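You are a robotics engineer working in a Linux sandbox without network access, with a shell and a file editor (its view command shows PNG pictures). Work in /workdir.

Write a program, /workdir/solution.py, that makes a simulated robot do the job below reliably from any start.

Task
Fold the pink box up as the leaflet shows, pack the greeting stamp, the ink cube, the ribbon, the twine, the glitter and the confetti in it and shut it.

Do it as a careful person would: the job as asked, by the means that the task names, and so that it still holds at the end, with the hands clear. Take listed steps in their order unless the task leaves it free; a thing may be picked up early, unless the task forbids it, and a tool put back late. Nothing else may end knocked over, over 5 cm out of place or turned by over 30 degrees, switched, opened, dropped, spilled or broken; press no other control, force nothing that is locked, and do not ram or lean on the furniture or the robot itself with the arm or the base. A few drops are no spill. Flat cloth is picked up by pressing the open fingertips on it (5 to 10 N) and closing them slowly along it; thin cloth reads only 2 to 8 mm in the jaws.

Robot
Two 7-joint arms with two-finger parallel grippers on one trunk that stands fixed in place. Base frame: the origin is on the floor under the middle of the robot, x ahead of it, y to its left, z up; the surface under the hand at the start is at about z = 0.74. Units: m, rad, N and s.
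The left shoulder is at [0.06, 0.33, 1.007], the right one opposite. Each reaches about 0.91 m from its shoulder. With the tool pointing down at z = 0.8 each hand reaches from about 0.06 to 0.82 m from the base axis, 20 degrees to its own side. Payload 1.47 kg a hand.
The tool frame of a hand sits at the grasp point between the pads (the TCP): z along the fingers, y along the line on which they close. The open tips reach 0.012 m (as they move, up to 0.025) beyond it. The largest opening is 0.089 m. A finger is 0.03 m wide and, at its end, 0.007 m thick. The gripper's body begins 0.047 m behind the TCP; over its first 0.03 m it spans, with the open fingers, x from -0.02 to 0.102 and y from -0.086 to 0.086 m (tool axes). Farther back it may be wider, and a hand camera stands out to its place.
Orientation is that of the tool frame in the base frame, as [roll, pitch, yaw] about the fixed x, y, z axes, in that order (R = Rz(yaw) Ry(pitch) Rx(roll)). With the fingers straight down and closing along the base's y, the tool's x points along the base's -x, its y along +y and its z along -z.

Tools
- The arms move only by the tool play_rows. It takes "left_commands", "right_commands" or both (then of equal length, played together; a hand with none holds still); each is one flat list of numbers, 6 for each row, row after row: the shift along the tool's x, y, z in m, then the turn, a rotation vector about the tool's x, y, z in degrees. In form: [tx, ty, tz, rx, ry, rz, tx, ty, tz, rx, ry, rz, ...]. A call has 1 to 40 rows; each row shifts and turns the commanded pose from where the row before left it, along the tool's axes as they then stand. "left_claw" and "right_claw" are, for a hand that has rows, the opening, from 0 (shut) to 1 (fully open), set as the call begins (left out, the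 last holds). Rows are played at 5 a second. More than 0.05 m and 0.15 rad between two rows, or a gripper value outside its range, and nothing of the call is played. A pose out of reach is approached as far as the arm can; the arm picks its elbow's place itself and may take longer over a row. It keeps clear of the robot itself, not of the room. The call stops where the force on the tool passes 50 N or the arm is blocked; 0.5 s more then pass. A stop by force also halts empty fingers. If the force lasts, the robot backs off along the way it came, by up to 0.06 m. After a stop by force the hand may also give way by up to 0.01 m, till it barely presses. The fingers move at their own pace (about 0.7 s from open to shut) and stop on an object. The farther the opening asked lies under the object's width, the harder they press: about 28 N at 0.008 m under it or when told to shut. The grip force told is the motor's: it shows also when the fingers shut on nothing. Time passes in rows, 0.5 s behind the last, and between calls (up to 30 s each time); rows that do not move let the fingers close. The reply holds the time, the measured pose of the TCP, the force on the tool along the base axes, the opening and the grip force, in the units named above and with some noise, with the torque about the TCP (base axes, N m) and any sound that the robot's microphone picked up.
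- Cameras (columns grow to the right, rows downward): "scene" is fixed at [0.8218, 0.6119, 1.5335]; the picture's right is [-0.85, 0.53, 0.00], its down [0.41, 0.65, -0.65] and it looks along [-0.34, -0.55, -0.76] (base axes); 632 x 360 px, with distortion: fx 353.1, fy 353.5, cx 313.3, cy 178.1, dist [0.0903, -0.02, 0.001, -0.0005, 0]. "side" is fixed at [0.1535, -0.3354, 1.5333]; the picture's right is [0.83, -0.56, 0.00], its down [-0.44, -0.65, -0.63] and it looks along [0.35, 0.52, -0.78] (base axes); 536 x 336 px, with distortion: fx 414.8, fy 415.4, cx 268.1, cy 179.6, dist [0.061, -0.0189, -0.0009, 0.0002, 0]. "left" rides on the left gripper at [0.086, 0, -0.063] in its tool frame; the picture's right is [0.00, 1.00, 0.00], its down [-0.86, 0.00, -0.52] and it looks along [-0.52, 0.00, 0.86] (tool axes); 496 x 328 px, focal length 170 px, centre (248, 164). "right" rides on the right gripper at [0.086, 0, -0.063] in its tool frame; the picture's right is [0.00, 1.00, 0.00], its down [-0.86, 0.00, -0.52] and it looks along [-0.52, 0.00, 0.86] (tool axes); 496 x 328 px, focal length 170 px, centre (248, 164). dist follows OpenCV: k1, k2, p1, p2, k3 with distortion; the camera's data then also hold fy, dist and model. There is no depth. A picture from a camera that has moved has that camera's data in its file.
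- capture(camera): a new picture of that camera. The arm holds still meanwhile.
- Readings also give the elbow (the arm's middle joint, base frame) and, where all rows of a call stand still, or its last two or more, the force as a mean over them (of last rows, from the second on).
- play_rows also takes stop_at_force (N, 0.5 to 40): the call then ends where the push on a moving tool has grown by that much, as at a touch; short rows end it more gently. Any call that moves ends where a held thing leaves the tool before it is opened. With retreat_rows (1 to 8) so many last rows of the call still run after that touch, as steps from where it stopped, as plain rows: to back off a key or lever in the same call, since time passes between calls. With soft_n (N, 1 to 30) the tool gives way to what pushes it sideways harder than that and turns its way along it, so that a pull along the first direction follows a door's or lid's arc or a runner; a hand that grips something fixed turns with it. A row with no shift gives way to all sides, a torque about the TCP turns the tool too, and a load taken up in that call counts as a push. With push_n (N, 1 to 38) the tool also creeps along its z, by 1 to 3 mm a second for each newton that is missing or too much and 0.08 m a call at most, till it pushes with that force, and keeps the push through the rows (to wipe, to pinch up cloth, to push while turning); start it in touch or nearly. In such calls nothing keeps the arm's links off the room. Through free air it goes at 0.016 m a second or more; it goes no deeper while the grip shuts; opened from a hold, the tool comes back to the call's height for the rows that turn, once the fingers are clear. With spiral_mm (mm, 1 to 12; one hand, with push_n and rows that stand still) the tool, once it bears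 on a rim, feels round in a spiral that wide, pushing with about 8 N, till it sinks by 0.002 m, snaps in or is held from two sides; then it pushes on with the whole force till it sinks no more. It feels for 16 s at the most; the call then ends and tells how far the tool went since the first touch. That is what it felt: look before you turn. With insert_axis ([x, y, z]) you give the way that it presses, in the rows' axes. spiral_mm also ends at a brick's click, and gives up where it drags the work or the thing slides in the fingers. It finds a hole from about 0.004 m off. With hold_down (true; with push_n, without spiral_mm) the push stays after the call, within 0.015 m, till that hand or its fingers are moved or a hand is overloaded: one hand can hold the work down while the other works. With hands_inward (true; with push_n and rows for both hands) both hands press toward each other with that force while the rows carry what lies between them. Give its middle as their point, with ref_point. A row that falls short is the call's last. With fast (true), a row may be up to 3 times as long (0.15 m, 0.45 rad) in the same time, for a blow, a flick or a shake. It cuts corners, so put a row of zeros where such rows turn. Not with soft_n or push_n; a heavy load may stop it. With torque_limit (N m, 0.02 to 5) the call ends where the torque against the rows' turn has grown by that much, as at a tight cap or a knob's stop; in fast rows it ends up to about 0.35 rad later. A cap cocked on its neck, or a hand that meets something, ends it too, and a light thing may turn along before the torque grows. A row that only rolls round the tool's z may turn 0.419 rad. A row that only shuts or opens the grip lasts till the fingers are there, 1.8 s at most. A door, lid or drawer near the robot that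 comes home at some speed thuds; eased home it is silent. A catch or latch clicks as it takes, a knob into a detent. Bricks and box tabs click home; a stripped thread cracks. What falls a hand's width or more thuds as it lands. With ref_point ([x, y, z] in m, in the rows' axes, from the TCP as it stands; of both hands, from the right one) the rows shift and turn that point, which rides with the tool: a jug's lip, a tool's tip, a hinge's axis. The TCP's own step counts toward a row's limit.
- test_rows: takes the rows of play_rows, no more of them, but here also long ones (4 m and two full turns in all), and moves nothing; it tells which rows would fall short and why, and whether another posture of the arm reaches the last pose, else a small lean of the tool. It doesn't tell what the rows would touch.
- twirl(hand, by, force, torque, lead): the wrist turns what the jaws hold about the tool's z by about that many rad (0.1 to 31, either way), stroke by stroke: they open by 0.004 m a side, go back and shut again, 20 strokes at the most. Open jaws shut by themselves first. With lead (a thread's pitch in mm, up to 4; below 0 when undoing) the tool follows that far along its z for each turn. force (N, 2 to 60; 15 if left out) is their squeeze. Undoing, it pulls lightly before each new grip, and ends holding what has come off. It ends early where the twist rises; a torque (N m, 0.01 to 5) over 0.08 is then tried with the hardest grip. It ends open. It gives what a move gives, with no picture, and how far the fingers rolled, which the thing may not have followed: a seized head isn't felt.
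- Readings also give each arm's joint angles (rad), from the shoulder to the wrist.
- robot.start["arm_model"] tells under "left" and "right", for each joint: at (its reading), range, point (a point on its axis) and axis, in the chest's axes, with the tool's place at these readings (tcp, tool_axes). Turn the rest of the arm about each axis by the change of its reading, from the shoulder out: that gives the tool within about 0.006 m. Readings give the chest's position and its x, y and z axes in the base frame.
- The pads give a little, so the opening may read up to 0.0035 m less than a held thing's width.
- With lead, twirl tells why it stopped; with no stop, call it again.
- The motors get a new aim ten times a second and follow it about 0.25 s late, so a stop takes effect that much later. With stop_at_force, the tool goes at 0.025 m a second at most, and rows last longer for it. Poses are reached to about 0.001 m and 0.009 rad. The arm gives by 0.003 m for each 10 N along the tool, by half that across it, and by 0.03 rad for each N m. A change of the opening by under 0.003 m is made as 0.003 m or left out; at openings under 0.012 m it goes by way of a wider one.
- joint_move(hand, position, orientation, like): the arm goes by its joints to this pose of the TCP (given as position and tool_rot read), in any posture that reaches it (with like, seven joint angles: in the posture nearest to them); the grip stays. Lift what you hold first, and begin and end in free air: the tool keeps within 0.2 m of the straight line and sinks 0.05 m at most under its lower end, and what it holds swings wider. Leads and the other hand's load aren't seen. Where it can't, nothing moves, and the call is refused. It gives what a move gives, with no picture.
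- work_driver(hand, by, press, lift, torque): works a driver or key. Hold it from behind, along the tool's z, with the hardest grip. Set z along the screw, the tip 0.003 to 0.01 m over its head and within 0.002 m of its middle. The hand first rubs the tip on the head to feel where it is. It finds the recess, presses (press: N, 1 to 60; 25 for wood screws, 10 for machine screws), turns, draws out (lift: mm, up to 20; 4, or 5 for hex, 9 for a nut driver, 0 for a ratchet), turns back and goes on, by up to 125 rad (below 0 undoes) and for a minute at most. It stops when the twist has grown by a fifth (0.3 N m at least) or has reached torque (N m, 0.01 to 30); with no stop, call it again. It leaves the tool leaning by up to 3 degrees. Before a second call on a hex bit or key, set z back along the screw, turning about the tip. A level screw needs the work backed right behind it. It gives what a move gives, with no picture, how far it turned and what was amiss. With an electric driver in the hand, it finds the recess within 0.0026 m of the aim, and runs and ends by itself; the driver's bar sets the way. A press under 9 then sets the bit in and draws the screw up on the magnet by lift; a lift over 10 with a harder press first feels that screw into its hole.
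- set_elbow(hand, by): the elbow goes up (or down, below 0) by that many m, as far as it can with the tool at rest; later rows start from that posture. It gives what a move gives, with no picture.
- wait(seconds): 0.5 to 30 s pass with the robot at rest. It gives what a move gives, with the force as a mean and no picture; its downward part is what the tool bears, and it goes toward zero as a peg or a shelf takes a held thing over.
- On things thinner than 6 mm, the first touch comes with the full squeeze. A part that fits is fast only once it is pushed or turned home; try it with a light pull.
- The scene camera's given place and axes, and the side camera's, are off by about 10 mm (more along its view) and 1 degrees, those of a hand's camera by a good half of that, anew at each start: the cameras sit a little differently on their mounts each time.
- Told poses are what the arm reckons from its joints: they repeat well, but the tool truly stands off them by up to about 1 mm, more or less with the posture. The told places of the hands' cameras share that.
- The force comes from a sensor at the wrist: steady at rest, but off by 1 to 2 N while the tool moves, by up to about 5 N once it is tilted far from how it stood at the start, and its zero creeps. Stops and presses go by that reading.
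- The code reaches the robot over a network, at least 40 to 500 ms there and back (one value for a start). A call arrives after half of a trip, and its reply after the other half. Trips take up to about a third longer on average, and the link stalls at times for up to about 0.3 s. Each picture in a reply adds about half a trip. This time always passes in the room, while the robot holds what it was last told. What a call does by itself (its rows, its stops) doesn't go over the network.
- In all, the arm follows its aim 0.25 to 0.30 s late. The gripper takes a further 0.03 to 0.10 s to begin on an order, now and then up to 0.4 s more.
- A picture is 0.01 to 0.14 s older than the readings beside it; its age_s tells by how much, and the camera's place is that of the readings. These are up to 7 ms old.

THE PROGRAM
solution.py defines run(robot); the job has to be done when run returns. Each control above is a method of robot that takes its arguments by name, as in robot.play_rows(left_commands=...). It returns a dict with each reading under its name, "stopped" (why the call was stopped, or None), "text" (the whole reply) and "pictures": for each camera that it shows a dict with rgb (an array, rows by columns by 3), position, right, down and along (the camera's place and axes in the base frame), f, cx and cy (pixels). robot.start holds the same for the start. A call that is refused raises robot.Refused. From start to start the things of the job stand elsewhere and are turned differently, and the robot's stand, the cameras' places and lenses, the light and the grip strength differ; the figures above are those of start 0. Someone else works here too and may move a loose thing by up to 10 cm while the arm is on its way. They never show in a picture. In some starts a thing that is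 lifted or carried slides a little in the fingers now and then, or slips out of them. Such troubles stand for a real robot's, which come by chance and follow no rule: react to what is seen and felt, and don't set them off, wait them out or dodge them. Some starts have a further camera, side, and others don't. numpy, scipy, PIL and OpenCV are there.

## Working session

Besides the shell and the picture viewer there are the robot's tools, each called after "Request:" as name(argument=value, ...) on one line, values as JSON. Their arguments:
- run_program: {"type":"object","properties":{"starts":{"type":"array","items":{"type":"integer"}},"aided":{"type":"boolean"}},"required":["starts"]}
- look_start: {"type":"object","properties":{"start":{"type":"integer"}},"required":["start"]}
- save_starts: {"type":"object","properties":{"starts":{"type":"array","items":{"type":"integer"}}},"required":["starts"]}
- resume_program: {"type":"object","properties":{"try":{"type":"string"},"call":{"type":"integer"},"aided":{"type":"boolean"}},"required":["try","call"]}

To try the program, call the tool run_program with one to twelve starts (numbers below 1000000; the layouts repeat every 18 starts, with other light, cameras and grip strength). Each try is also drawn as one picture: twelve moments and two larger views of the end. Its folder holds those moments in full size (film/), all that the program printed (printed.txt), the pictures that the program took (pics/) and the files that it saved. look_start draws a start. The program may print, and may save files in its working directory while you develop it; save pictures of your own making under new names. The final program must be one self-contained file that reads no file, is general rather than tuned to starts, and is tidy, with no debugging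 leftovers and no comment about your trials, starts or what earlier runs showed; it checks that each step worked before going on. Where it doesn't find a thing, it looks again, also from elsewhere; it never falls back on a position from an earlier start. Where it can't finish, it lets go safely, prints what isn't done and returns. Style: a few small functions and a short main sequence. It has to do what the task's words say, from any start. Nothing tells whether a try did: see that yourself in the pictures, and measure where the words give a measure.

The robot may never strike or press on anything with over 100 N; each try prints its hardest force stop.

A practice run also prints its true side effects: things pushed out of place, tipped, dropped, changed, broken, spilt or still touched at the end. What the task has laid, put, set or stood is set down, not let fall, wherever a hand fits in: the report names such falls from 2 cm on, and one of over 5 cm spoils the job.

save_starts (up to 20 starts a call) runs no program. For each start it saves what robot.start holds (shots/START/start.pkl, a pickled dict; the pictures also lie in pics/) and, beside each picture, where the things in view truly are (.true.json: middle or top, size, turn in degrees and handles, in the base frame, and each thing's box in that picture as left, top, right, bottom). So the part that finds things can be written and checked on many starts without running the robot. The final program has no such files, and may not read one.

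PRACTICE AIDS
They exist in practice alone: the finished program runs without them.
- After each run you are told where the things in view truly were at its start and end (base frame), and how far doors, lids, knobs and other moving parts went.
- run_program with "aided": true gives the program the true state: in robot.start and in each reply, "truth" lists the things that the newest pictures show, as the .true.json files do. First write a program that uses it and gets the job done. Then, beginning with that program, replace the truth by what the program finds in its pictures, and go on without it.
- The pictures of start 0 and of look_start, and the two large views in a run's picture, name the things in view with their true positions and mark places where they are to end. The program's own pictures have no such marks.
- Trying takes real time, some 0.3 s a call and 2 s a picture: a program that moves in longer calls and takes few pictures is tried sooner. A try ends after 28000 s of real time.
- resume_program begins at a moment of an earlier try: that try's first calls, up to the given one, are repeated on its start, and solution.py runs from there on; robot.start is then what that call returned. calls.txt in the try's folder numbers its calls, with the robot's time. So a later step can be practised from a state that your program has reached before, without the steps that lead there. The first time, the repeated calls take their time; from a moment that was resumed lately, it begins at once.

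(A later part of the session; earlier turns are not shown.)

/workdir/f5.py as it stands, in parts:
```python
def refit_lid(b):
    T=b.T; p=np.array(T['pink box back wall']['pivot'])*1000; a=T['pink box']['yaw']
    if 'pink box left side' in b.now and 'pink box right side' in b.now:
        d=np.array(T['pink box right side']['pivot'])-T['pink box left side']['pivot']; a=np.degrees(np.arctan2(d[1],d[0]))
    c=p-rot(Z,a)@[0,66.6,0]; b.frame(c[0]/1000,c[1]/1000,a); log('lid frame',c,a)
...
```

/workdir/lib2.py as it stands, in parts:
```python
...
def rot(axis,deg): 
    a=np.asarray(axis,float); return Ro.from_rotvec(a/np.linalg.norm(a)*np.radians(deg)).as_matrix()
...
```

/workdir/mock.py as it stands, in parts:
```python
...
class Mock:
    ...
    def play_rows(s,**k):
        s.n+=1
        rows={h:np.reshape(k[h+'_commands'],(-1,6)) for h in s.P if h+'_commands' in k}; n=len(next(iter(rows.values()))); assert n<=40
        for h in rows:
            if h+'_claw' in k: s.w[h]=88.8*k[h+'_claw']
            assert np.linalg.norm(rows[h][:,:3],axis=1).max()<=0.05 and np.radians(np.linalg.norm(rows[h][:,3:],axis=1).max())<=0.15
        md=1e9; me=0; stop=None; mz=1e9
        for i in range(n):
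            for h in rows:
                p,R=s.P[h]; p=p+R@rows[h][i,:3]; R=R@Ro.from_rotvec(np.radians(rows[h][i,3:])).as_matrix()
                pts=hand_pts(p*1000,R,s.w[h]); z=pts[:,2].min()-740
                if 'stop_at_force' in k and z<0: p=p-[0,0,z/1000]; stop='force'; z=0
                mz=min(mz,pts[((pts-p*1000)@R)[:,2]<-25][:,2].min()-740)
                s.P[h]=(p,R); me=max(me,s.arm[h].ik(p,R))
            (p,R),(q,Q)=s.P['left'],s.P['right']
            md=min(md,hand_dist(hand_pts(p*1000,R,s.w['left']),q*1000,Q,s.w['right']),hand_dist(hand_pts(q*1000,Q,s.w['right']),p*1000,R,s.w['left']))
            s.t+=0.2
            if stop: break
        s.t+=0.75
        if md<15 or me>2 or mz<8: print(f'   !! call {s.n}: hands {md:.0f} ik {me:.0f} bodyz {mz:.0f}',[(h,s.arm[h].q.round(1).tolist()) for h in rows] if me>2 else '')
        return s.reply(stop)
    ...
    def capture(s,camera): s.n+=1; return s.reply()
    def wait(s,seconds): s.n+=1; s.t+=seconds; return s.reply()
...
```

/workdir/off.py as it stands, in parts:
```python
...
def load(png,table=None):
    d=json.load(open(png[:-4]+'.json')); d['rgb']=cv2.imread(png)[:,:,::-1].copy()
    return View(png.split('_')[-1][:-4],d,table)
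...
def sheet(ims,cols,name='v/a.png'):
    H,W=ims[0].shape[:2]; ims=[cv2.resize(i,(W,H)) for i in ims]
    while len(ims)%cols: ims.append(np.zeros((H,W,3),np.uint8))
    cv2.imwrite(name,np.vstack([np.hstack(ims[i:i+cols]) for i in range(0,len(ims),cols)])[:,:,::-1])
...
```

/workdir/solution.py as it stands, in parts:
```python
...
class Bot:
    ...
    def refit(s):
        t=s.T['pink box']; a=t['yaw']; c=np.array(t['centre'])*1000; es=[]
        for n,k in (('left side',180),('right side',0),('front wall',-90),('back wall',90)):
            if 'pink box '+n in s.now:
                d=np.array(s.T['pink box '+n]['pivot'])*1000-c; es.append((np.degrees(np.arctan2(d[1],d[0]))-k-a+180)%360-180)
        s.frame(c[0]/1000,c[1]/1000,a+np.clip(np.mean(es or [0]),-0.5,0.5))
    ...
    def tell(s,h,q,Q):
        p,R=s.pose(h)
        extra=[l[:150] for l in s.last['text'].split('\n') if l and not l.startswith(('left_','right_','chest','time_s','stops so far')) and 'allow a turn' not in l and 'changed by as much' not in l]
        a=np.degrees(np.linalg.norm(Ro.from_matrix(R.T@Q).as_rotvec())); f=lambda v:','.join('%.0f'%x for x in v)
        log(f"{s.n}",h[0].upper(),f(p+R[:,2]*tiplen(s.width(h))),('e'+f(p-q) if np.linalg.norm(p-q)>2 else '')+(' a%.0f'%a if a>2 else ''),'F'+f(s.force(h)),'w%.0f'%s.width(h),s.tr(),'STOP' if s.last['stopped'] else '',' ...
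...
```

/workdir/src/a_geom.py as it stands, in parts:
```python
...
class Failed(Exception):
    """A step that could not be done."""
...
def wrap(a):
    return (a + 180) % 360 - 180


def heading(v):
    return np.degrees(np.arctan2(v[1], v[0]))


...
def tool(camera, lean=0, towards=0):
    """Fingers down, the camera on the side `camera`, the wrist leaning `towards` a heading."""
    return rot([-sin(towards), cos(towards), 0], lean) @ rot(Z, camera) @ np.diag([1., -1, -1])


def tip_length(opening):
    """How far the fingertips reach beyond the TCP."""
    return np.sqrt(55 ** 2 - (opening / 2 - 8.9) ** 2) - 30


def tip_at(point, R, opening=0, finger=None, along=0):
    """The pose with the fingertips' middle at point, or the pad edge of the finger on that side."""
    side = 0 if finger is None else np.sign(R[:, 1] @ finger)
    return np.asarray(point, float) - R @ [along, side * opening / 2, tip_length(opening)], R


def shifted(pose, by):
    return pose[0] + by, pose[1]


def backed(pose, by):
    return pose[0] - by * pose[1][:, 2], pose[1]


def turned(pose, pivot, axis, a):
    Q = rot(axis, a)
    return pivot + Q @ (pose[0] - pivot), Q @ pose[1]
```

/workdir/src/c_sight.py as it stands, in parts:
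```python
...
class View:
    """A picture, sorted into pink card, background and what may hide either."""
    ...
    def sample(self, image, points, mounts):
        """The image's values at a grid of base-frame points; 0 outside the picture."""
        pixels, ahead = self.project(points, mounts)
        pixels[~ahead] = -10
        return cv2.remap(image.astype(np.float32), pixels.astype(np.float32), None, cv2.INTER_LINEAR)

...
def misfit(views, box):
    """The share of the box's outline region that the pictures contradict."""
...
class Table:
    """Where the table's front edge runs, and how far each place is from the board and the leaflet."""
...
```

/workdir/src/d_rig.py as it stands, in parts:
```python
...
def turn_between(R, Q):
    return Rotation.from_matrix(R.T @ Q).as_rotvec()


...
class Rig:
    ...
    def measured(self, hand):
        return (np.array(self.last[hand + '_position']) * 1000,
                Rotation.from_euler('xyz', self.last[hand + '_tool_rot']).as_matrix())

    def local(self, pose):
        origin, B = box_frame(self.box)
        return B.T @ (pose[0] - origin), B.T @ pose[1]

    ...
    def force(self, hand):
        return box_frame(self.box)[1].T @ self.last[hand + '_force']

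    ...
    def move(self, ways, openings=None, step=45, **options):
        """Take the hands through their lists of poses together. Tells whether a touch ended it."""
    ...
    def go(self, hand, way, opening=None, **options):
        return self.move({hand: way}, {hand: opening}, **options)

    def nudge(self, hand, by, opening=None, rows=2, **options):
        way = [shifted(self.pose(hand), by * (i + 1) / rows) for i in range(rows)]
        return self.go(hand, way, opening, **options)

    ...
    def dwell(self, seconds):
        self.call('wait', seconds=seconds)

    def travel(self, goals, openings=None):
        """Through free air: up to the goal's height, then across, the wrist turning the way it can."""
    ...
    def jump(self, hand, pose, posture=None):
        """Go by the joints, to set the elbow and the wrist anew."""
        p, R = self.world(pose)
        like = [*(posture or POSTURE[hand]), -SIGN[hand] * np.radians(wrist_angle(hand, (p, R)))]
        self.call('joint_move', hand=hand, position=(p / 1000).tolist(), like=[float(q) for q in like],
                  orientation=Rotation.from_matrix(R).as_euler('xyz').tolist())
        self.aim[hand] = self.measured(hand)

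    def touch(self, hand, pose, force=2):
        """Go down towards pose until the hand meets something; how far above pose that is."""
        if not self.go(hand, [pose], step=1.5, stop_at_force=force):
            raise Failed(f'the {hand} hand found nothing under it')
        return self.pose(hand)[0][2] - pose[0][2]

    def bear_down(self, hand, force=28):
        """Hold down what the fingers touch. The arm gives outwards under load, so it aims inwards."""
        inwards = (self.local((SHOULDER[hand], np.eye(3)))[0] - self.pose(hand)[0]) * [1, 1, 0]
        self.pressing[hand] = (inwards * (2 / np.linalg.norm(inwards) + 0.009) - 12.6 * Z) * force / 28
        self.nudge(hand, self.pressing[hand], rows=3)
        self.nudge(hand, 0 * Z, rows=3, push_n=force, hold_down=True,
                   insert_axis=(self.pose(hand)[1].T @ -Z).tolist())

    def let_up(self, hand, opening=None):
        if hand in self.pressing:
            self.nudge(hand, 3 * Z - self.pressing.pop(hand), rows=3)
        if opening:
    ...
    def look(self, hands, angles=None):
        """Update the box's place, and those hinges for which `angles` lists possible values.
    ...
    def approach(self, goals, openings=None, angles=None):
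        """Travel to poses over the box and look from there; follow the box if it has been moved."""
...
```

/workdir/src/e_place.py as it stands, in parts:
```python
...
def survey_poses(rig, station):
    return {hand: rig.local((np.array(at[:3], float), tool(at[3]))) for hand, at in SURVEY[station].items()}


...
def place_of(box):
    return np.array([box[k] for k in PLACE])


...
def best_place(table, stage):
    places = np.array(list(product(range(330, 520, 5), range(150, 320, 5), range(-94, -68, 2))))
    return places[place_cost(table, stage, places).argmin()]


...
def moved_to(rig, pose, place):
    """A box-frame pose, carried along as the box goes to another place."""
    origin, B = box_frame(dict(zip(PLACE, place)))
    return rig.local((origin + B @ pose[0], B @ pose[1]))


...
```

```bash
cd /workdir; ls runs/037_start0/pics | head -30; cat > /tmp/crop.py <<'E'
exec(open('/workdir/off.py').read())
ims=[]
for n in range(9):
    T={t['name']:t for f in glob.glob(f'shots/{n}/pics/*.true.json') for t in json.load(open(f))['things']}
    if n==0: print(json.dumps({k:v for k,v in T.items() if 'pink' not in k})[:2500])
    c=np.array(T['project board']['centre'])*1000 if 'project board' in T else None
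    fs=sorted(glob.glob(f'runs/037_start{n}/pics/*right.png'))
    best=min((load(f) for f in fs[1:]),key=lambda v:np.linalg.norm(v.position-c))
    g=np.insert(np.indices((360,360)).transpose(1,2,0)[::-1,::-1]*1.+c[:2]-180,2,767,2)
    im=best.sample(best.rgb,g,{}); ims.append(np.clip(im*130/np.percentile(im,80),0,255).astype(np.uint8))
sheet(ims,3)
E
python3 /tmp/crop.py
```

```text
000_left.json
000_left.png
000_right.json
000_right.png
000_scene.json
000_scene.png
000_side.json
000_side.png
003_left.json
003_left.png
004_right.json
004_right.png
006_scene.json
006_scene.png
008_left.json
008_left.png
009_right.json
009_right.png
012_left.json
012_left.png
013_right.json
013_right.png
015_left.json
015_left.png
016_right.json
016_right.png
{"greeting stamp": {"name": "greeting stamp", "centre": [0.494, -0.064, 0.757], "size": [0.044, 0.028, 0.019], "yaw": -89.0, "tilt": 0, "foot_top_z": [0.748, 0.767], "box": [123, 136, 148, 149]}, "ink cube": {"name": "ink cube", "centre": [0.491, -0.154, 0.757], "size": [0.034, 0.034, 0.019], "yaw": -103.0, "tilt": 0, "foot_top_z": [0.748, 0.767], "box": [86, 132, 109, 150]}, "ribbon": {"name": "ribbon", "centre": [0.671, -0.08, 0.757], "size": [0.048, 0.048, 0.019], "yaw": -104.0, "tilt": 0, "foot_top_z": [0.748, 0.767], "box": [140, 189, 160, 206]}, "twine": {"name": "twine", "centre": [0.663, -0.172, 0.757], "size": [0.048, 0.048, 0.019], "yaw": -86.0, "tilt": 0, "foot_top_z": [0.748, 0.767], "box": [107, 187, 129, 204]}, "glitter": {"name": "glitter", "centre": [0.582, -0.069, 0.757], "size": [0.04, 0.04, 0.018], "yaw": -88.0, "tilt": 0, "foot_top_z": [0.748, 0.766], "box": [135, 165, 154, 180]}, "confetti": {"name": "confetti", "centre": [0.573, -0.16, 0.757], "size": [0.04, 0.04, 0.018], "yaw": -102.0, "tilt": 0, "foot_top_z":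 [0.748, 0.766], "box": [99, 162, 119, 178]}, "project board": {"name": "project board", "centre": [0.579, -0.117, 0.744], "size": [0.2, 0.27, 0.008], "yaw": -95.0, "tilt": 0, "foot_top_z": [0.74, 0.748], "box": [68, 116, 173, 208]}}Traceback (most recent call last):
  File "/tmp/crop.py", line 8, in <module>
    best=min((load(f) for f in fs[1:]),key=lambda v:np.linalg.norm(v.position-c))
  File "/tmp/crop.py", line 8, in <lambda>
    best=min((load(f) for f in fs[1:]),key=lambda v:np.linalg.norm(v.position-c))
                                                                   ~~~~~~~~~~^~
TypeError: unsupported operand type(s) for -: 'float' and 'NoneType'
```

View /workdir/v/a.png

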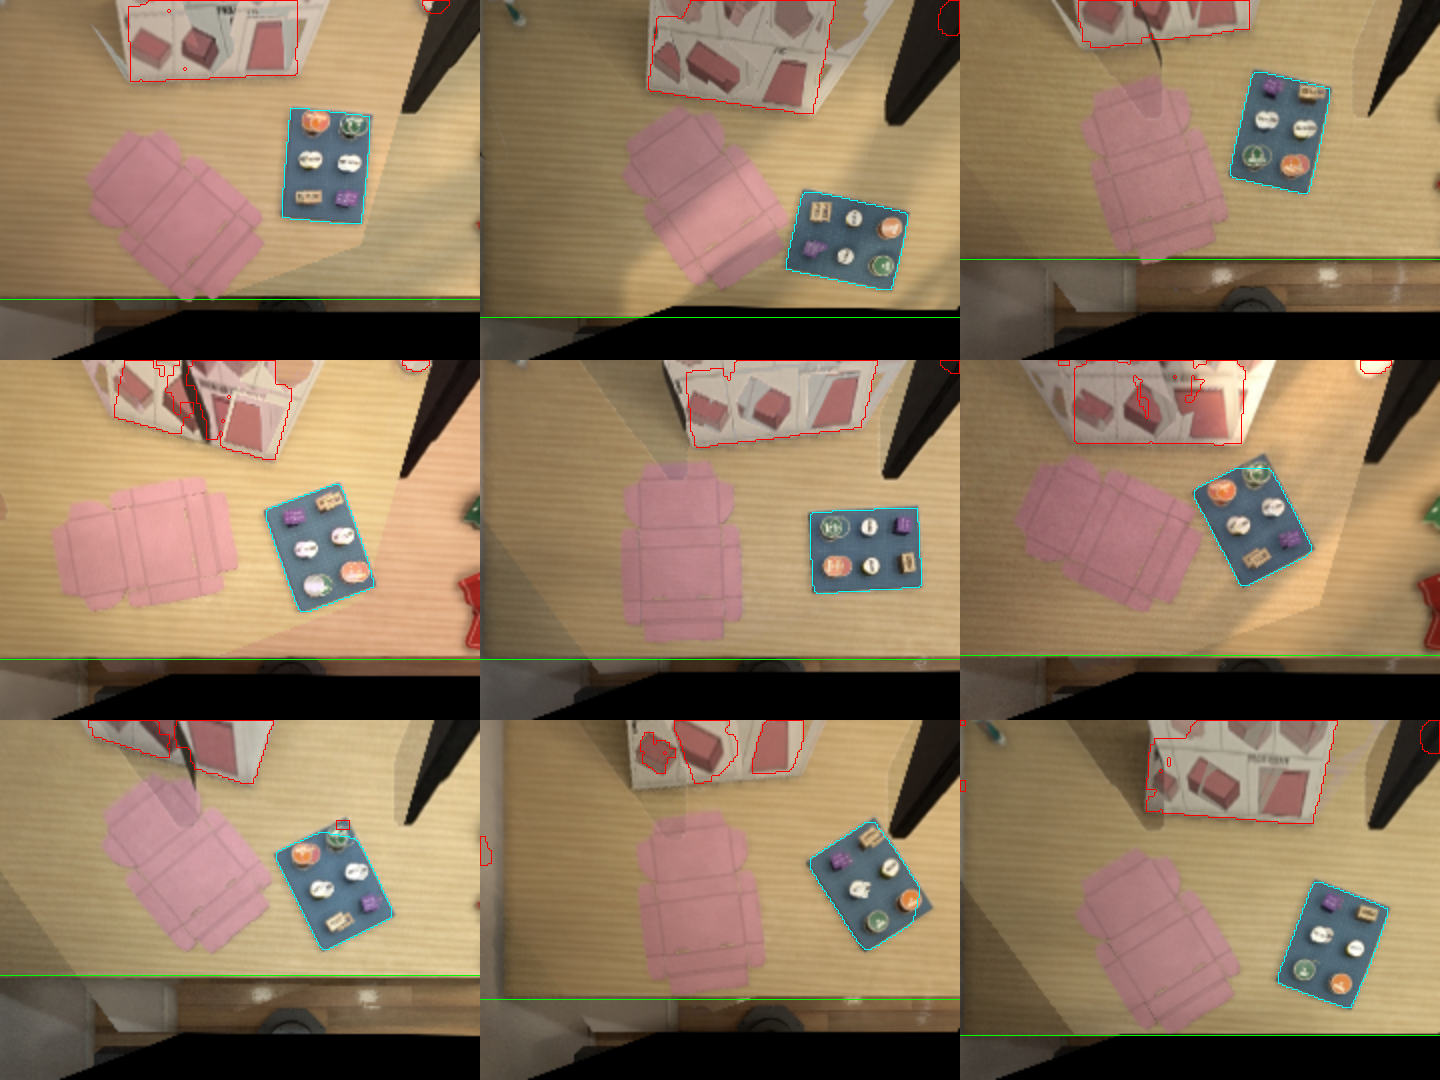

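```bash
cd /workdir; cat > src/f_fold.py <<'E'
# ---------------------------------------------------------------- folding

def other(hand):
    return LEFT if hand == RIGHT else RIGHT


def corner_at(point, R):
    """The pose with the lowest corner of the shut fingers at point."""
    down = -np.sign(R[2, :2]) * (np.abs(R[2, :2]) > 0.02)
    return tip_at(point - R[:, :2] @ (down * [15, 7]), R)


def expect(rig, name, low, high):
    if not low <= rig.box[name] <= high:
        raise Failed(f'the {name} stands at {rig.box[name]:.0f} degrees')


def hold_card(rig, hand, spot, R, ready):
    """Press the card on the table with one hand, while the other waits at `ready` and watches."""
    above = [corner_at(np.array([*spot, z]), R) for z in (110, 14, 8, -4)]
    for _ in range(3):
        rig.approach({hand: above[0], other(hand): ready}, {hand: 0})
        rig.go(hand, above[:3])
        rig.touch(hand, above[3], 3)
        rig.bear_down(hand)
        if rig.look([other(hand)]) < 15:
            return
        rig.let_up(hand)
    raise Failed('the box could not be held down')


def lift_edge(rig, hand, finger, out, length, force, opening, angles=()):
    """Press a finger against the edge of a flat panel and swing it up; tells the radius it took.

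    finger(r, z) is the pose with the finger's face r from the hinge and its tip z over the table.
    """
    rig.go(hand, [finger(length + 7, z) for z in (70, 12, 6)], opening)
    floor = rig.touch(hand, finger(length + 7, -4)) - 5
    r = length - force / 1.7
    rig.go(hand, [finger(length + 7, floor), finger(r, floor)], step=4)
    r -= np.clip((force + 1 - out @ rig.force(hand)) / 1.7, -2, 3)
    rig.go(hand, [finger(r * cos(a), floor + r * sin(a) + 3 * min(a / 8, 1))
                  for a in (0, 2, 4, 6, 9, 12, 16, 20, 25, 30, 36, 42, 48, *angles)])
    return r


def raise_side(rig, hand):
    out = SIGN[hand] * X
    R = tool(90, 4, heading(out))

    def finger(r, z):
        return tip_at(out * (101.5 + r) + z * Z, R, 62, out)

    lift_edge(rig, hand, finger, out, 47.5, 12, 62, [60])
    rig.go(hand, [finger(*p) for p in ((10.5, 34), (0, 32), (-11.5, 33), (-21.5, 33), (-29.5, 31))], step=12)
    rig.dwell(2)
    rig.go(hand, [finger(*p) for p in ((-1.5, 40), (23.5, 44), (33.5, 80))], step=15)
    rig.go(hand, [finger(50, 120)])


def bend_ear(rig, hand, out, crease):
    """Swing an ear in with one finger; to crease it, shut the jaws over it and the side."""
    inward = -SIGN[hand] * X
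    hinge = -101.5 * inward + 63.3 * out + 8 * Z

    def pad(a):
        return (38 * (cos(a) * out + sin(a) * inward) - 1.5 * (cos(a) * inward - sin(a) * out)
                - 7 * inward * np.clip((100 - a) / 20, 0, 1))

    def pose(a, opening=49):
        return tip_at(hinge + pad(a), tool(90), opening, inward, -15 * out[1])

    def sweep(a, b):
        rig.go(hand, [pose(k) for k in np.linspace(a, b, abs(b - a) // 12 + 2)], 49)

    rig.go(hand, [shifted(pose(-42), 70 * Z), pose(-42)], 49)
    sweep(-42, 125 if crease else 100)
    for a in (142, 158, 172, 150) if crease else ():
        gap = pad(a) @ inward + 1.5
        rig.go(hand, [pose(a, gap)] * 2, gap)
    sweep(*((125, 80) if crease else (100, 30)))
    rig.nudge(hand, 70 * Z)


def fold_side(rig, hand):
    """One side up and its ears in. The front ear is left to spring against the front wall."""
    s, side = SIGN[hand], hand + ' side'
    ready = tip_at([s * 130, 0, 130], tool(90))
    hold_card(rig, other(hand), (-s * 62, 0), tool(90 + 90 * s, 16, 90 + 90 * s), ready)
    for _ in range(3):
        raise_side(rig, hand)
        rig.look([hand], {side: (0, 25, 50, 75)})
        if rig.box[side] > 60:
            break
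    expect(rig, side, 60, 100)
    bend_ear(rig, hand, Y, True)
    bend_ear(rig, hand, -Y, False)
    rig.let_up(other(hand))
    rig.go(hand, [ready])
    rig.look(HANDS, {hand + ' back ear': (0, 45, 90), hand + ' front ear': (0, 50)})
    expect(rig, hand + ' back ear', 65, 125)
    expect(rig, hand + ' front ear', 25, 80)


def start_front_crease(rig):
    """Lift the box by its sides and tip it on its nose, which bends the front panel up a little.

    The left hand keeps its side and holds the box down.
    """
    R = tool(90, 22, 90)
    grips = {hand: tip_at([s * 101.5, -3, 14], R, 3) for hand, s in SIGN.items()}
    rig.approach({hand: shifted(grips[hand], [4 * s, 0, 100]) for hand, s in SIGN.items()}, dict.fromkeys(HANDS, 36))
    rig.move({hand: [shifted(grips[hand], [4 * s, 0, z]) for z in (70, 0)] for hand, s in SIGN.items()})
    rig.move({hand: [grips[hand]] * 2 for hand in HANDS}, dict.fromkeys(HANDS, 12))
    grips[LEFT] = shifted(grips[LEFT], (rig.touch(LEFT, shifted(grips[LEFT], -12 * Z)) - 12) * Z)
    rig.move({hand: [grips[hand]] * 3 for hand in HANDS}, dict.fromkeys(HANDS, 0))

    def held(hand, flare, pitch, lift=3):
        flared = turned(grips[hand], np.array([SIGN[hand] * 101.5, 0, 1.5]), Y, SIGN[hand] * flare)
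        return shifted(turned(flared, np.array([0, -66.6, 1.5]), X, pitch), lift * Z)

    way = [(0, 0), (7, 0), (14, 0), (21, 3), *((28, a) for a in range(7, 43, 7)), (25, 49), (21, 55), (14, 55),
           (7, 55), (0, 55), *((0, a) for a in range(49, 0, -7)), (0, 0, 0)]
    rig.move({hand: [held(hand, *w) for w in way] for hand in HANDS})
    rig.grip(RIGHT, 40)
    rig.nudge(RIGHT, 90 * Z)
    rig.pressing[LEFT] = -12 * Z
    rig.nudge(LEFT, -12 * Z, rows=3)
    rig.keep_pushing(LEFT, 28)
    rig.box.update({'left side': 90, 'left front ear': 78, 'front wall': 14})


def roll_front(rig):
    """With shut fingers, roll the front panel up, over the ears and down inside, and hold it there."""
    def finger(y, z, lean):
        return tip_at([15, y, z], rot(X, lean) @ tool(0, 2, 0))

    def rolled(a):
        lean, r, top = np.interp(a, [80, 120], [15, 0]), np.interp(a, [70, 110], [32, 38]), np.clip(a - 12, 0, 97)
        off = 1.5 + 7 * abs(cos(a + lean))
        return finger(-65 + 6.6 * sin(top) + r * sin(a) - off * cos(a),
                      48 + 6.6 * cos(top) + r * cos(a) + off * sin(a), lean)

    rig.travel({RIGHT: finger(-187, 100, 15)}, {RIGHT: 0})
    rig.look([RIGHT], {'front wall': (0, 14, 28)})
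    rig.go(RIGHT, [finger(-187, 100, 15), finger(-187, 8, 15)])
    rig.go(RIGHT, [finger(y, z, 15) for y, z in ((-171, 8), (-147, 36), (-127, 56), (-102, 76))] + [rolled(0)], step=12)
    held = rig.measured(LEFT)[0]
    rig.go(RIGHT, [rolled(a) for a in range(0, 161, 10)])
    rig.dwell(2)
    rig.box.update({'front wall': 90, 'wall top': 95, 'inner wall': 45, 'right side': 90,
                    'left front ear': 90, 'right front ear': 90})
    rig.look(HANDS)
    for y, z, lean in ((-44, 12, -4), (-45, 5, -12), (-48, 1, -16)):
        rig.go(RIGHT, [finger(y + 7 * cos(lean), z + 7 * sin(lean), lean)], step=3)
    rig.pressing[RIGHT] = -11 * Z
    rig.nudge(RIGHT, -6 * Z)
    rig.keep_pushing(RIGHT, 25)


def lock_front(rig):
    """Pinch the inner wall to the front wall at its foot, then press its tabs into their slots."""
    R = tool(180, 8, 180)

    def jaws(y, z, opening):
        return tip_at([-81, y, z], R, opening, -Y, 15)

    rig.let_up(LEFT, 30)
    rig.travel({LEFT: jaws(-73, 80, 46)}, {LEFT: 46})
    rig.look([LEFT])
    rig.go(LEFT, [jaws(-73, z, 46) for z in (80, 14, 8)])
    floor = rig.touch(LEFT, jaws(-73, -2, 46)) - 1.7
    for opening in (27, 22, 17, 12, 7):
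        rig.go(LEFT, [jaws(-68.1, floor, max(opening, 12))] * 3, opening)
    rig.grip(LEFT, 20)
    rig.go(LEFT, [jaws(-73, floor + 1, 30)] * 2, 30)
    rig.nudge(LEFT, 65 * Z)
    rig.go(LEFT, [tip_at([-81, -61, z], R, along=15) for z in (62, 58)], 0)
    rig.touch(LEFT, tip_at([-81, -61, 40], R, along=15), 3)
    for _ in range(4):
        if rig.clicks < 2:
            rig.nudge(LEFT, -2.5 * Z)
    rig.nudge(LEFT, 30 * Z)
    rig.go(LEFT, [tip_at([-170, -60, 170], R)])
    rig.let_up(RIGHT)
    rig.box.update({'wall top': 80, 'inner wall': 98})
    if rig.clicks < 2:
        raise Failed('the tabs did not click into their slots')


def take_front_wall(rig, pitch):
    """Grip the front wall with the left hand. Gives the hand's pose for any pitch of the tray."""
    grip = tip_at([-44, -63.3, 9], tool(0, 25, 180), 9, along=-15)

    def pose(a, lift=0):
        return shifted(turned(grip, BACK_HINGE, X, -a), lift * Z)

    for _ in range(3):
        rig.approach({LEFT: backed(pose(pitch), 110)}, {LEFT: 40})
        rig.go(LEFT, [backed(pose(pitch), 110), pose(pitch)])
        rig.grip(LEFT, 0)
        if 6 < rig.opening(LEFT) < 15:
            return pose
        rig.grip(LEFT, 40)
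        rig.go(LEFT, [backed(pose(pitch), 110)])
    raise Failed('the front wall could not be gripped')


def drag_box(rig, grip, stage):
    end, start = best_place(rig.table, stage), place_of(rig.box)
    way = np.linspace(start, end, int(np.abs((end - start) / [20, 20, 3]).max()) + 2)
    rig.go(LEFT, [moved_to(rig, grip, place) for place in way])
    rig.box.update(zip(PLACE, end))


def raise_back_wall(rig):
    """Stand the tray up on its back wall. It then rests tilted, on the lid."""
    rig.travel({RIGHT: tip_at([160, -60, 170], tool(0))})
    rig.jump(LEFT, tip_at([-100, -63, 170], tool(0, 25, 180)))
    pose = take_front_wall(rig, 0)
    drag_box(rig, pose(0, 2), ON_LID)
    rig.go(LEFT, [pose(a, 2) for a in range(8, 89, 8)])
    rig.dwell(3)
    rig.go(LEFT, [pose(a, 1) for a in range(80, 47, -8)])
    rig.grip(LEFT, 35)
    rig.go(LEFT, [backed(pose(48), 80)])
    rig.box.update({'on lid': 1, 'back wall': 39})


def crease_lid_panel(rig, hand, name, place, R, force, fold, rest):
    """Swing a wing or the flap up with shut fingers and over to `fold`, from where it springs to `rest`."""
    _, out, distance, _ = PANELS[name]
    hinge = out * distance + place

    def finger(r, z, aside=0):
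        return tip_at(hinge + out * r + z * Z + aside * X + 7 * R[:, 1] * np.sign(R[:, 1] @ out), R,
                      along=15 * np.sign(-R[2, 0]) * (abs(R[2, 0]) > 0.02))

    def over(a):
        return finger(27 * cos(a) + 1.5 * sin(a), 1.5 + 27 * sin(a) - 1.5 * cos(a), -20 * out[1])

    for _ in range(3):
        r = lift_edge(rig, hand, finger, out, 38, force, 0)
        rig.go(hand, [finger(r * cos(48) - 3, 19), finger(8, 19), finger(0, 21), finger(0, 21, -20 * out[1])], step=5)
        rig.go(hand, [over(a) for a in np.linspace(100, fold, (fold - 100) // 9 + 2)])
        rig.dwell(3)
        rig.go(hand, [over(a) for a in np.linspace(fold, 50, 8)])
        rig.nudge(hand, out * 15 + 90 * Z)
        rig.look([hand], {name: (0, rest / 2, rest)})
        if rig.box[name] > rest / 2:
            break
    expect(rig, name, rest - 25, rest + 25)


def crease_lid(rig):
    rig.travel({LEFT: tip_at([-130, 150, 200], tool(90, 10, 180)), RIGHT: tip_at([190, -40, 200], tool(45))})
    hold_card(rig, LEFT, (-45, 192), tool(180, 16, 180), tip_at([150, 195, 130], tool(90)))
    crease_lid_panel(rig, RIGHT, 'right wing', 195 * Y, tool(90, 2, 180), 12, 158, 88)
    rig.let_up(LEFT)
    hold_card(rig, RIGHT, (15, 170), tool(270, 28, 0), tip_at([-150, 195, 130], tool(90)))
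    crease_lid_panel(rig, LEFT, 'left wing', 195 * Y, tool(90, 2, 0), 12, 158, 88)
    rig.travel({LEFT: tip_at([-60, 290, 100], tool(180, 8, 180))})
    crease_lid_panel(rig, LEFT, 'flap', -22 * X, rot(X, 2) @ tool(180, 8, 180), 15, 108, 56)
    rig.let_up(RIGHT)


def set_tray_down(rig):
    rig.move({LEFT: [tip_at([-100, 200, 200], tool(90, 10, 180))],
              RIGHT: [tip_at([170, 120, 170], tool(270, 10, 0)), tip_at([190, -60, 170], tool(270))]})
    rig.look([LEFT], {'back wall': (30, 39, 48)})
    pitch = rig.box['back wall']
    pose = take_front_wall(rig, pitch)
    rig.go(LEFT, [pose(a) for a in np.linspace(pitch, 0, 7)])
    rig.box['on lid'] = 0
    drag_box(rig, pose(0, 1), PACKING)
    rig.go(LEFT, [pose(0)] * 2, 35)
    rig.go(LEFT, [backed(pose(0), 110)])
    rig.look([LEFT], {'back wall': (30, 39, 48)})


E
python3 - <<'E'
s=open('/workdir/src/d_rig.py').read()
s=s.replace("""        self.nudge(hand, self.pressing[hand], rows=3)
        self.nudge(hand, 0 * Z, rows=3, push_n=force, hold_down=True,
                   insert_axis=(self.pose(hand)[1].T @ -Z).tolist())
""","""        self.nudge(hand, self.pressing[hand], rows=3)
        self.keep_pushing(hand, force)

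    def keep_pushing(self, hand, force):
        self.nudge(hand, 0 * Z, rows=3, push_n=force, hold_down=True,
                   insert_axis=(self.pose(hand)[1].T @ -Z).tolist())
""")
open('/workdir/src/d_rig.py','w').write(s)
E
cat runs/030_start22/calls.txt | tail -5 | cut -c1-300; python3 - <<'E'
import pickle
d=pickle.load(open('/workdir/shots/22/start.pkl','rb')); print(d.keys()); print(d['text'][:600])
E
grep -h "left the tool" runs/*/log.txt | head -3 | cut -c100-
```

```text
132 257.5 s play_rows
133 261.3 s wait
134 263.7 s play_rows
135 265.0 s play_rows
136 265.3 s capture
dict_keys(['stopped', 'text', 'time_s', 'left_position', 'left_tool_rot', 'left_force', 'left_torque', 'left_grip_width', 'left_finger_force', 'left_joint angles', 'left_elbow', 'right_position', 'right_tool_rot', 'right_force', 'right_torque', 'right_grip_width', 'right_finger_force', 'right_joint angles', 'right_elbow', 'chest position', 'chest axes', 'pictures', 'arm_model'])
time_s: 0.0
left_position: [0.4909, 0.1193, 0.9953]
left_tool_rot: [3.141, -0.002, -3.14]
left_force: [0.0, 0.0, 0.0]
left_torque: [0.0, 0.0, 0.0]
left_grip_width: 0.0888
left_finger_force: 0.1
left_joint angles: [0.365, 0.017, 0.091, 1.939, -0.002, 1.187, -2.684]
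left_elbow: [0.1121, 0.3052, 1.299]
right_position: [0.4532, -0.3665, 1.0275]
right_tool_rot: [3.142, 0.0, -3.14]
right_force: [0.0, 0.0, 0.0]
right_torque: [0.0, 0.0, 0.0]
right_grip_width: 0.0888
right_finger_force: 0.1
right_joint angles: [-1.293, -0.574, 0.962, 2.131, 0.469, 1.386, 2.63]
right_elbow: [0.0649, -0.189, 1.269]
chest
hardest at 50 N | stopped in row 5 (right hand): the held thing left the tool; the comma
eft the tool; the comman
 row 2 (left hand): the held thing left the tool; the commanded pose is now the measured one
```

```bash
cd /workdir; cat > src/g_pack.py <<'E'
# ---------------------------------------------------------------- packing

# name: (width in the jaws, length, place in the box)
ITEMS = {'greeting stamp': (28, 44, (4, -22)), 'ink cube': (34, 34, (-4, 27)),
         'ribbon': (48, 48, (-59, -22)), 'twine': (48, 48, (59, 27)),
         'glitter': (40, 40, (63, -22)), 'confetti': (40, 40, (-63, 27))}


def pack_item(rig, name):
    width, length, spot = ITEMS[name]
    p, yaw = find_item(rig, name)
    turns = {'greeting stamp': (0, 180), 'ink cube': (0, 90, 180, 270)}.get(name)
    camera = 270 if turns is None else min((yaw + t for t in turns), key=lambda a: abs(wrap(a - 300)))
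    R = tool(camera)
    rig.travel({RIGHT: tip_at([*p[:2], 120], R, width)}, {RIGHT: width + 24})
    rig.view(RIGHT)
    p, yaw = find_item(rig, name)
    rig.go(RIGHT, [tip_at([*p[:2], z], R, width) for z in (60, 11)])
    rig.grip(RIGHT, width - 6)
    rig.nudge(RIGHT, 70 * Z)
    R = tool(270)
    rig.travel({RIGHT: tip_at([*spot, 85], R, width)})
    rig.view(RIGHT)
    rig.go(RIGHT, [tip_at([*spot, z], R, width) for z in (85, 14)])
    rig.touch(RIGHT, tip_at([*spot, 0], R, width))
    rig.grip(RIGHT, width + 7)
    rig.nudge(RIGHT, 90 * Z)


def pack(rig):
    rig.travel({LEFT: tip_at([-200, 60, 200], tool(90, 10, 180))})
    rig.travel({RIGHT: rig.local((rig.table.board + [-30, 0, 190], tool(180)))}, {RIGHT: FULL_OPENING})
    rig.view(RIGHT)
    for name in ITEMS:
        pack_item(rig, name)


E
cat > src/h_shut.py <<'E'
# ---------------------------------------------------------------- shutting the lid

def on_lid(angle, along, inside=0):
    """(y, z) of a point of the lid, which has been turned by `angle` on the upright back wall."""
    return np.array([66.6 - along * sin(angle) - inside * cos(angle), 48.6 + along * cos(angle) - inside * sin(angle)])


def shut_lid(rig):
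    """The left hand's open jaws bring the lid over; the right hand backs the box, then tucks the flap in."""
    def right(y, z):
        return tip_at([0, y, z], rot(X, 25) @ tool(270), along=-15)

    def left(y, z, lean):
        Q = rot(X, -lean)
        return tip_at(np.array([0, y, z]) + 7 * Q @ Y, Q @ tool(180), 69, -Y)

    def raising(a, gap=0):
        lean = np.interp(a, [40, 90], [15, 35])
        return left(68.1 + 171 * cos(a) + gap - 22 * sin(lean), 171 * sin(a) - 22 * cos(lean), lean)

    def lowering(a):
        return left(*on_lid(a, np.interp(a, [0, 60], [100, 72]), -1.5), np.interp(a, [0, 40, 68], [35, 35, 26]))

    def tucking(a):
        r = 28 - (a - 45) / 20
        return right(*on_lid(68, 122.9 + r * cos(a) + 1.5 * sin(a), r * sin(a) - 1.5 * cos(a)))

    rig.approach({LEFT: shifted(raising(39, 25), 110 * Z), RIGHT: right(-75, 130)}, {LEFT: 69, RIGHT: 0})
    rig.go(RIGHT, [right(-75, 130), right(-75, 40), right(-68.5, 40)])
    rig.go(LEFT, [shifted(raising(39, 25), 110 * Z), raising(39, 25)])
    rig.go(LEFT, [raising(a) for a in range(40, 91, 5)])
    rig.go(LEFT, [lowering(a) for a in (*range(15, 61, 5), 64, 68)])
    rig.go(RIGHT, [right(-100, 45), right(-100, 95), *(tucking(a) for a in range(45, 111, 5))])
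    rig.nudge(RIGHT, [0, 8, 1] * np.ones(3), rows=3)
    rig.nudge(LEFT, -10 * Z, rows=3)
    rig.nudge(RIGHT, -30 * Y + 10 * Z, rows=3)
    rig.nudge(LEFT, -14 * Z, rows=5)
    rig.dwell(2)
    rig.nudge(LEFT, 5 * Y + 20 * Z, rows=4)
    rig.move({LEFT: [tip_at([0, 100, 190], tool(180))], RIGHT: [right(-120, 170)]})
    rig.box.update({'back wall': 90, 'lid': 90, 'flap': 90, 'left wing': 90, 'right wing': 90})
    rig.look(HANDS, {'lid': (45, 60, 75, 90)})
    expect(rig, 'lid', 82, 110)


# ---------------------------------------------------------------- the job

STEPS = {'find the flat box': survey,
         'move it into place': place_blank,
         'fold the left side': lambda rig: fold_side(rig, LEFT),
         'fold the right side': lambda rig: fold_side(rig, RIGHT),
         'start the front crease': start_front_crease,
         'roll the front wall over': roll_front,
         'lock the front wall': lock_front,
         'raise the back wall': raise_back_wall,
         'crease the wings and the flap': crease_lid,
         'set the tray down': set_tray_down,
         'pack the supplies': pack,
         'shut the lid': shut_lid}
E
cat > dev.py <<'E'


# ================= development harness
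import pickle, zlib, base64, time, traceback
LOG=open('log.txt','w')
def log(*a): print(*a,file=LOG,flush=True)
f0=lambda v:','.join('%d'%round(x) for x in v)
SHORT={'pink box '+k:''.join(w[0] for w in k.replace('left wing','l l w').replace('right wing','r l w').replace('flap','l f').split()) for k in PANELS}
class Dev(Rig):
    def __init__(s,robot,n=0):
        s.n=n; s.T={}; s.ang={}; s.q={}; s.pos={}; s.cpu=time.process_time()
        if 'left_position' not in robot.start:
            robot.start.update(robot.wait(seconds=0.5)); s.n+=1
        Rig.__init__(s,robot); s.truth(robot.start)
    def true_place(s):
        t=s.T.get('pink box')
        if not t: return None
        c=np.array(t['centre'])*1000; a=t['yaw']
        if (t['tilt'] or 0)>5:
            if 'pink box back wall' not in s.now: return None
            c=np.array(s.T['pink box back wall']['pivot'])*1000-rot(Z,a)@[0,66.6,0]
        return np.array([c[0],c[1],a])
    def off(s):
        p=s.true_place()
        if p is None or 'pink box' not in s.now: return ''
        d=rot(Z,-s.box['yaw'])@[p[0]-s.box['x'],p[1]-s.box['y'],0]; t=s.T['pink box']['tilt']
        return '[%s|%d%s]'%(f0(d[:2]),round(wrap(p[2]-s.box['yaw'])),' t%d'%t if t else '')
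    def truth(s,r):
        o=[]; s.now=set()
        for t in sorted(r.get('truth',[]),key=lambda t:t['name']):
            s.T[t['name']]=t; s.now.add(t['name'])
            if 'now' in t:
                k=''.join(w[0] for w in t['name'].split()[2:])
                if abs(t['now']-s.ang.get(k,0))>2.5: s.ang[k]=t['now']; o.append('%s=%.0f'%(k,t['now']))
            elif t['name'] in ITEMS:
                c=np.array(t['centre'])*1000
                if t['name'] in s.pos and np.linalg.norm(c-s.pos[t['name']])>3: o.append('%s(%s)'%(t['name'][:3],f0(s.local((c,np.eye(3)))[0])))
                if t['name'] not in s.pos or np.linalg.norm(c-s.pos[t['name']])>3: s.pos[t['name']]=c
        return ' '.join(o)
    def call(s,name,**a):
        s.n+=1; Rig.call(s,name,**a); o=[str(s.n)]
        for h in HANDS:
            if h+'_commands' in a or a.get('hand')==h:
                p,R=s.local(s.measured(h)); e=p-s.pose(h)[0]; q=np.array(s.last[h+'_joint angles'])
                o+=[h[0].upper(),f0(p+R[:,2]*tip_length(s.opening(h)))]
                if name=='play_rows' and np.linalg.norm(e)>2.5 and not s.last['stopped']: o.append('e'+f0(e))
                an=np.degrees(np.linalg.norm(turn_between(R,s.pose(h)[1])))
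                if name=='play_rows' and an>3 and not s.last['stopped']: o.append('a%d'%an)
                if np.linalg.norm(s.force(h))>2.5: o.append('F'+f0(s.force(h)))
                if h+'_claw' in a: o.append('w%.0f'%s.opening(h))
                if np.abs(q-s.q.get(h,99))[:6].max()>0.6: s.q[h]=q; o.append('q'+','.join('%.1f'%x for x in q))
        if name=='wait': o.append('wait')
        o.append(s.truth(s.last)); off=s.off()
        if off and off!=getattr(s,'lastoff',0): o.append(off); s.lastoff=off
        extra=[l[:130] for l in s.last['text'].split('\n') if l and not l.startswith(('left_','right_','chest','time_s','stops so far')) and 'allow a turn' not in l and 'changed by as much' not in l]
        if s.last['stopped']: o.append('STOP' if 'stop_at_force' in a and 'limit' not in s.last['stopped'] else 'STOP '+s.last['stopped'][:70]); extra=[l for l in extra if not l.startswith('stopped')]
        log(' '.join(x for x in o+extra if x))
    def view(s,camera):
        r=s.robot.capture(camera=camera); s.n+=1; s.pend=getattr(s,'pend','')+' %d%s %s'%(s.n,camera[0].upper(),s.truth(r))
        v=View(camera,r['pictures'][camera],s.colours.get(camera)); s.colours[camera]=v.table; s.seen=(getattr(s,'seen',[])+[v])[-2:]
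        s.shots=getattr(s,'shots',{}); s.shots[s.n]=(dict(s.box),dict(s.ang),s.true_place(),dict(s.T),v.table); pickle.dump(s.shots,open('shots.pkl','wb'))
        return v
    def look(s,hands,angles=None):
        t=time.process_time()
        if getattr(s.robot,'mock',0):
            for k,v in (angles or {}).items(): s.box[k]=v[-1] if k!='back wall' else 39
            return 0
        try: d=Rig.look(s,hands,angles)
        except Failed: log('  LOOK FAILED',s.pend,s.off(),'mis %.3f'%misfit(s.seen[-len(hands):],s.box)); s.pend=''; raise
        log('  look',s.pend,'d%.0f'%d,s.off(),'mis %.3f'%misfit(s.seen[-len(hands):],s.box),*['%s:%.0f'%(k,s.box[k]) for k in angles or {}],'%.1fs'%(time.process_time()-t)); s.pend=''; s.lastoff=s.off()
        return d
    def save(s,k):
        d={a:v for a,v in s.__dict__.items() if a not in('robot','last','table','seen','shots')}; d['table']=s.table and s.table.__dict__
        open('state_%d.pkl'%k,'wb').write(zlib.compress(pickle.dumps(d)))
def run(robot):
    rig=Dev(robot,RESUME_CALL); first=RESUME_STEP
    if STATE:
        n=rig.n; d=pickle.loads(zlib.decompress(base64.b64decode(STATE))); t=d.pop('table'); rig.__dict__.update(d); rig.n=n; rig.truth(robot.start)
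        rig.table=Table.__new__(Table); rig.table.__dict__.update(t)
    for k,(name,step) in list(enumerate(STEPS.items()))[first:LAST_STEP+1]:
        rig.save(k); log('== %d %s (call %d, t=%.0f) at %s'%(k,name,rig.n,rig.last['time_s'],f0(place_of(rig.box))),rig.off())
        try: step(rig)
        except Exception as e:
            log('FAILED',repr(e),'' if isinstance(e,Failed) else traceback.format_exc()); print('FAILED',k,name,e,'call',rig.n)
            for c in ('scene','left','right'): robot.capture(camera=c)
            return
    rig.save(k+1); log('== end (call %d, t=%.0f)'%(rig.n,rig.last['time_s']),rig.off()); print('DONE')
E
cat > build.py <<'E'
"build.py [RUN STEP] [last=N] [extra.py]"
import sys,glob,base64,zlib,pickle
a=[x for x in sys.argv[1:] if not x.endswith('.py') and not x.startswith('last=')]
last=int(([x[5:] for x in sys.argv if x.startswith('last=')] or [99])[0])
s=''.join(open(f).read() for f in sorted(glob.glob('src/*.py')))+open('dev.py').read()
for x in sys.argv[1:]:
    if x.endswith('.py'): s+=open(x).read()
st,k,n=None,0,0
if a:
    run=sorted(glob.glob('runs/'+a[0]+'*'))[-1]; k=int(a[1]); raw=open(f'{run}/state_{k}.pkl','rb').read(); st=base64.b64encode(raw); n=pickle.loads(zlib.decompress(raw))['n']
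    print('resume',run,'call',n)
open('solution.py','w').write(s+f'\nRESUME_STEP,RESUME_CALL,LAST_STEP={k},{n},{last}\nSTATE={st!r}\n')
E
cat > x_truth.py <<'E'
def find_item(rig,name):
    t=rig.T[name]; return rig.local((np.array(t['centre'])*1000,np.eye(3)))[0],t['yaw']-rig.box['yaw']
E
cat > x_mock.py <<'E'
def _survey(rig):
    for hand, pose in survey_poses(rig, 0).items(): rig.jump(hand, pose)
    import glob,json
    vs=[]
    for f in sorted(glob.glob('/workdir/runs/037_start%d/pics/*.png'%(int(__import__('sys').argv[1])%18))):
        c=f.split('_')[-1][:-4]
        if c in HANDS and '000_' not in f:
            d=json.load(open(f[:-4]+'.json')); d['rgb']=cv2.imread(f)[:,:,::-1].copy(); vs.append(View(c,d))
    rig.box.update(zip(PLACE,rig.true_place())); rig.table=Table(vs,rig.box)
    for k in range(4): rig.travel(survey_poses(rig,k))
STEPS['find the flat box']=_survey
def _touch(s,hand,pose,force=2):
    s.go(hand,[shifted(pose,4*Z)],step=1.5); return 4
Dev.touch=_touch
_o=Dev.opening
Dev.opening=lambda s,h: 9.6 if _o(s,h)<1 and s.box['inner wall']>90 else _o(s,h)
_c=Dev.call
def _call(s,name,**a): _c(s,name,**a); s.clicks=2
Dev.call=_call
E
python3 build.py x_truth.py x_mock.py; time python3 mock.py 22 | head -60; grep -E "^==|FAILED" -A0 log.txt
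```

```text
   joint_move left [-0.3 -0.5  0.3  2.   0.1  1.6 -2.8] err 0
   joint_move right [-0.3 -0.2  0.9  1.8  0.2  1.5 -2.6] err 0
   !! call 89: hands 4 ik 0 bodyz 122 
   joint_move left [-0.4 -0.4  0.2  2.5  0.6  1.1 -2. ] err 0
DONE
sim time 484.0999999999889 calls 254
== 0 find the flat box (call 0, t=0) at 0,0,0 [463,192|-88]
--
== 1 move it into place (call 6, t=20) at 463,192,-88 [0,0|0]
== 2 fold the left side (call 6, t=20) at 463,192,-88 [0,0|0]
--
== 3 fold the right side (call 35, t=73) at 463,192,-88 [0,0|0]
--
== 4 start the front crease (call 64, t=126) at 463,192,-88 [0,0|0]
--
== 5 roll the front wall over (call 74, t=146) at 463,192,-88 [0,0|0]
--
== 6 lock the front wall (call 84, t=167) at 463,192,-88 [0,0|0]
--
== 7 raise the back wall (call 106, t=199) at 463,192,-88 [0,0|0]
--
== 8 crease the wings and the flap (call 117, t=222) at 395,185,-86 [-2,68|-2]
--
== 9 set the tray down (call 162, t=317) at 395,185,-86 [-2,68|-2]
--
== 10 pack the supplies (call 170, t=334) at 405,180,-86 [-8,59|-2]
--
== 11 shut the lid (call 241, t=455) at 405,180,-86 [-8,59|-2]
--
== end (call 254, t=484) [-8,59|-2]
real	0m6.518s
user	0m6.107s
sys	0m0.387s
```

```bash
cd /workdir; python3 - <<'E'
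s=open('src/f_fold.py').read()
s=s.replace("""    rig.travel({LEFT: jaws(-73, 80, 46)}, {LEFT: 46})
""","""    rig.travel({LEFT: shifted(jaws(-73, 95, 46), -35 * X)}, {LEFT: 46})
""")
open('src/f_fold.py','w').write(s)
E
python3 build.py x_truth.py x_mock.py; python3 mock.py 22; python3 build.py x_truth.py
```

```text
   joint_move left [-0.3 -0.5  0.3  2.   0.1  1.6 -2.8] err 0
   joint_move right [-0.3 -0.2  0.9  1.8  0.2  1.5 -2.6] err 0
   !! call 89: hands 9 ik 0 bodyz 125 
   joint_move left [-0.4 -0.4  0.2  2.5  0.6  1.1 -2. ] err 0
DONE
sim time 484.29999999998887 calls 254
```

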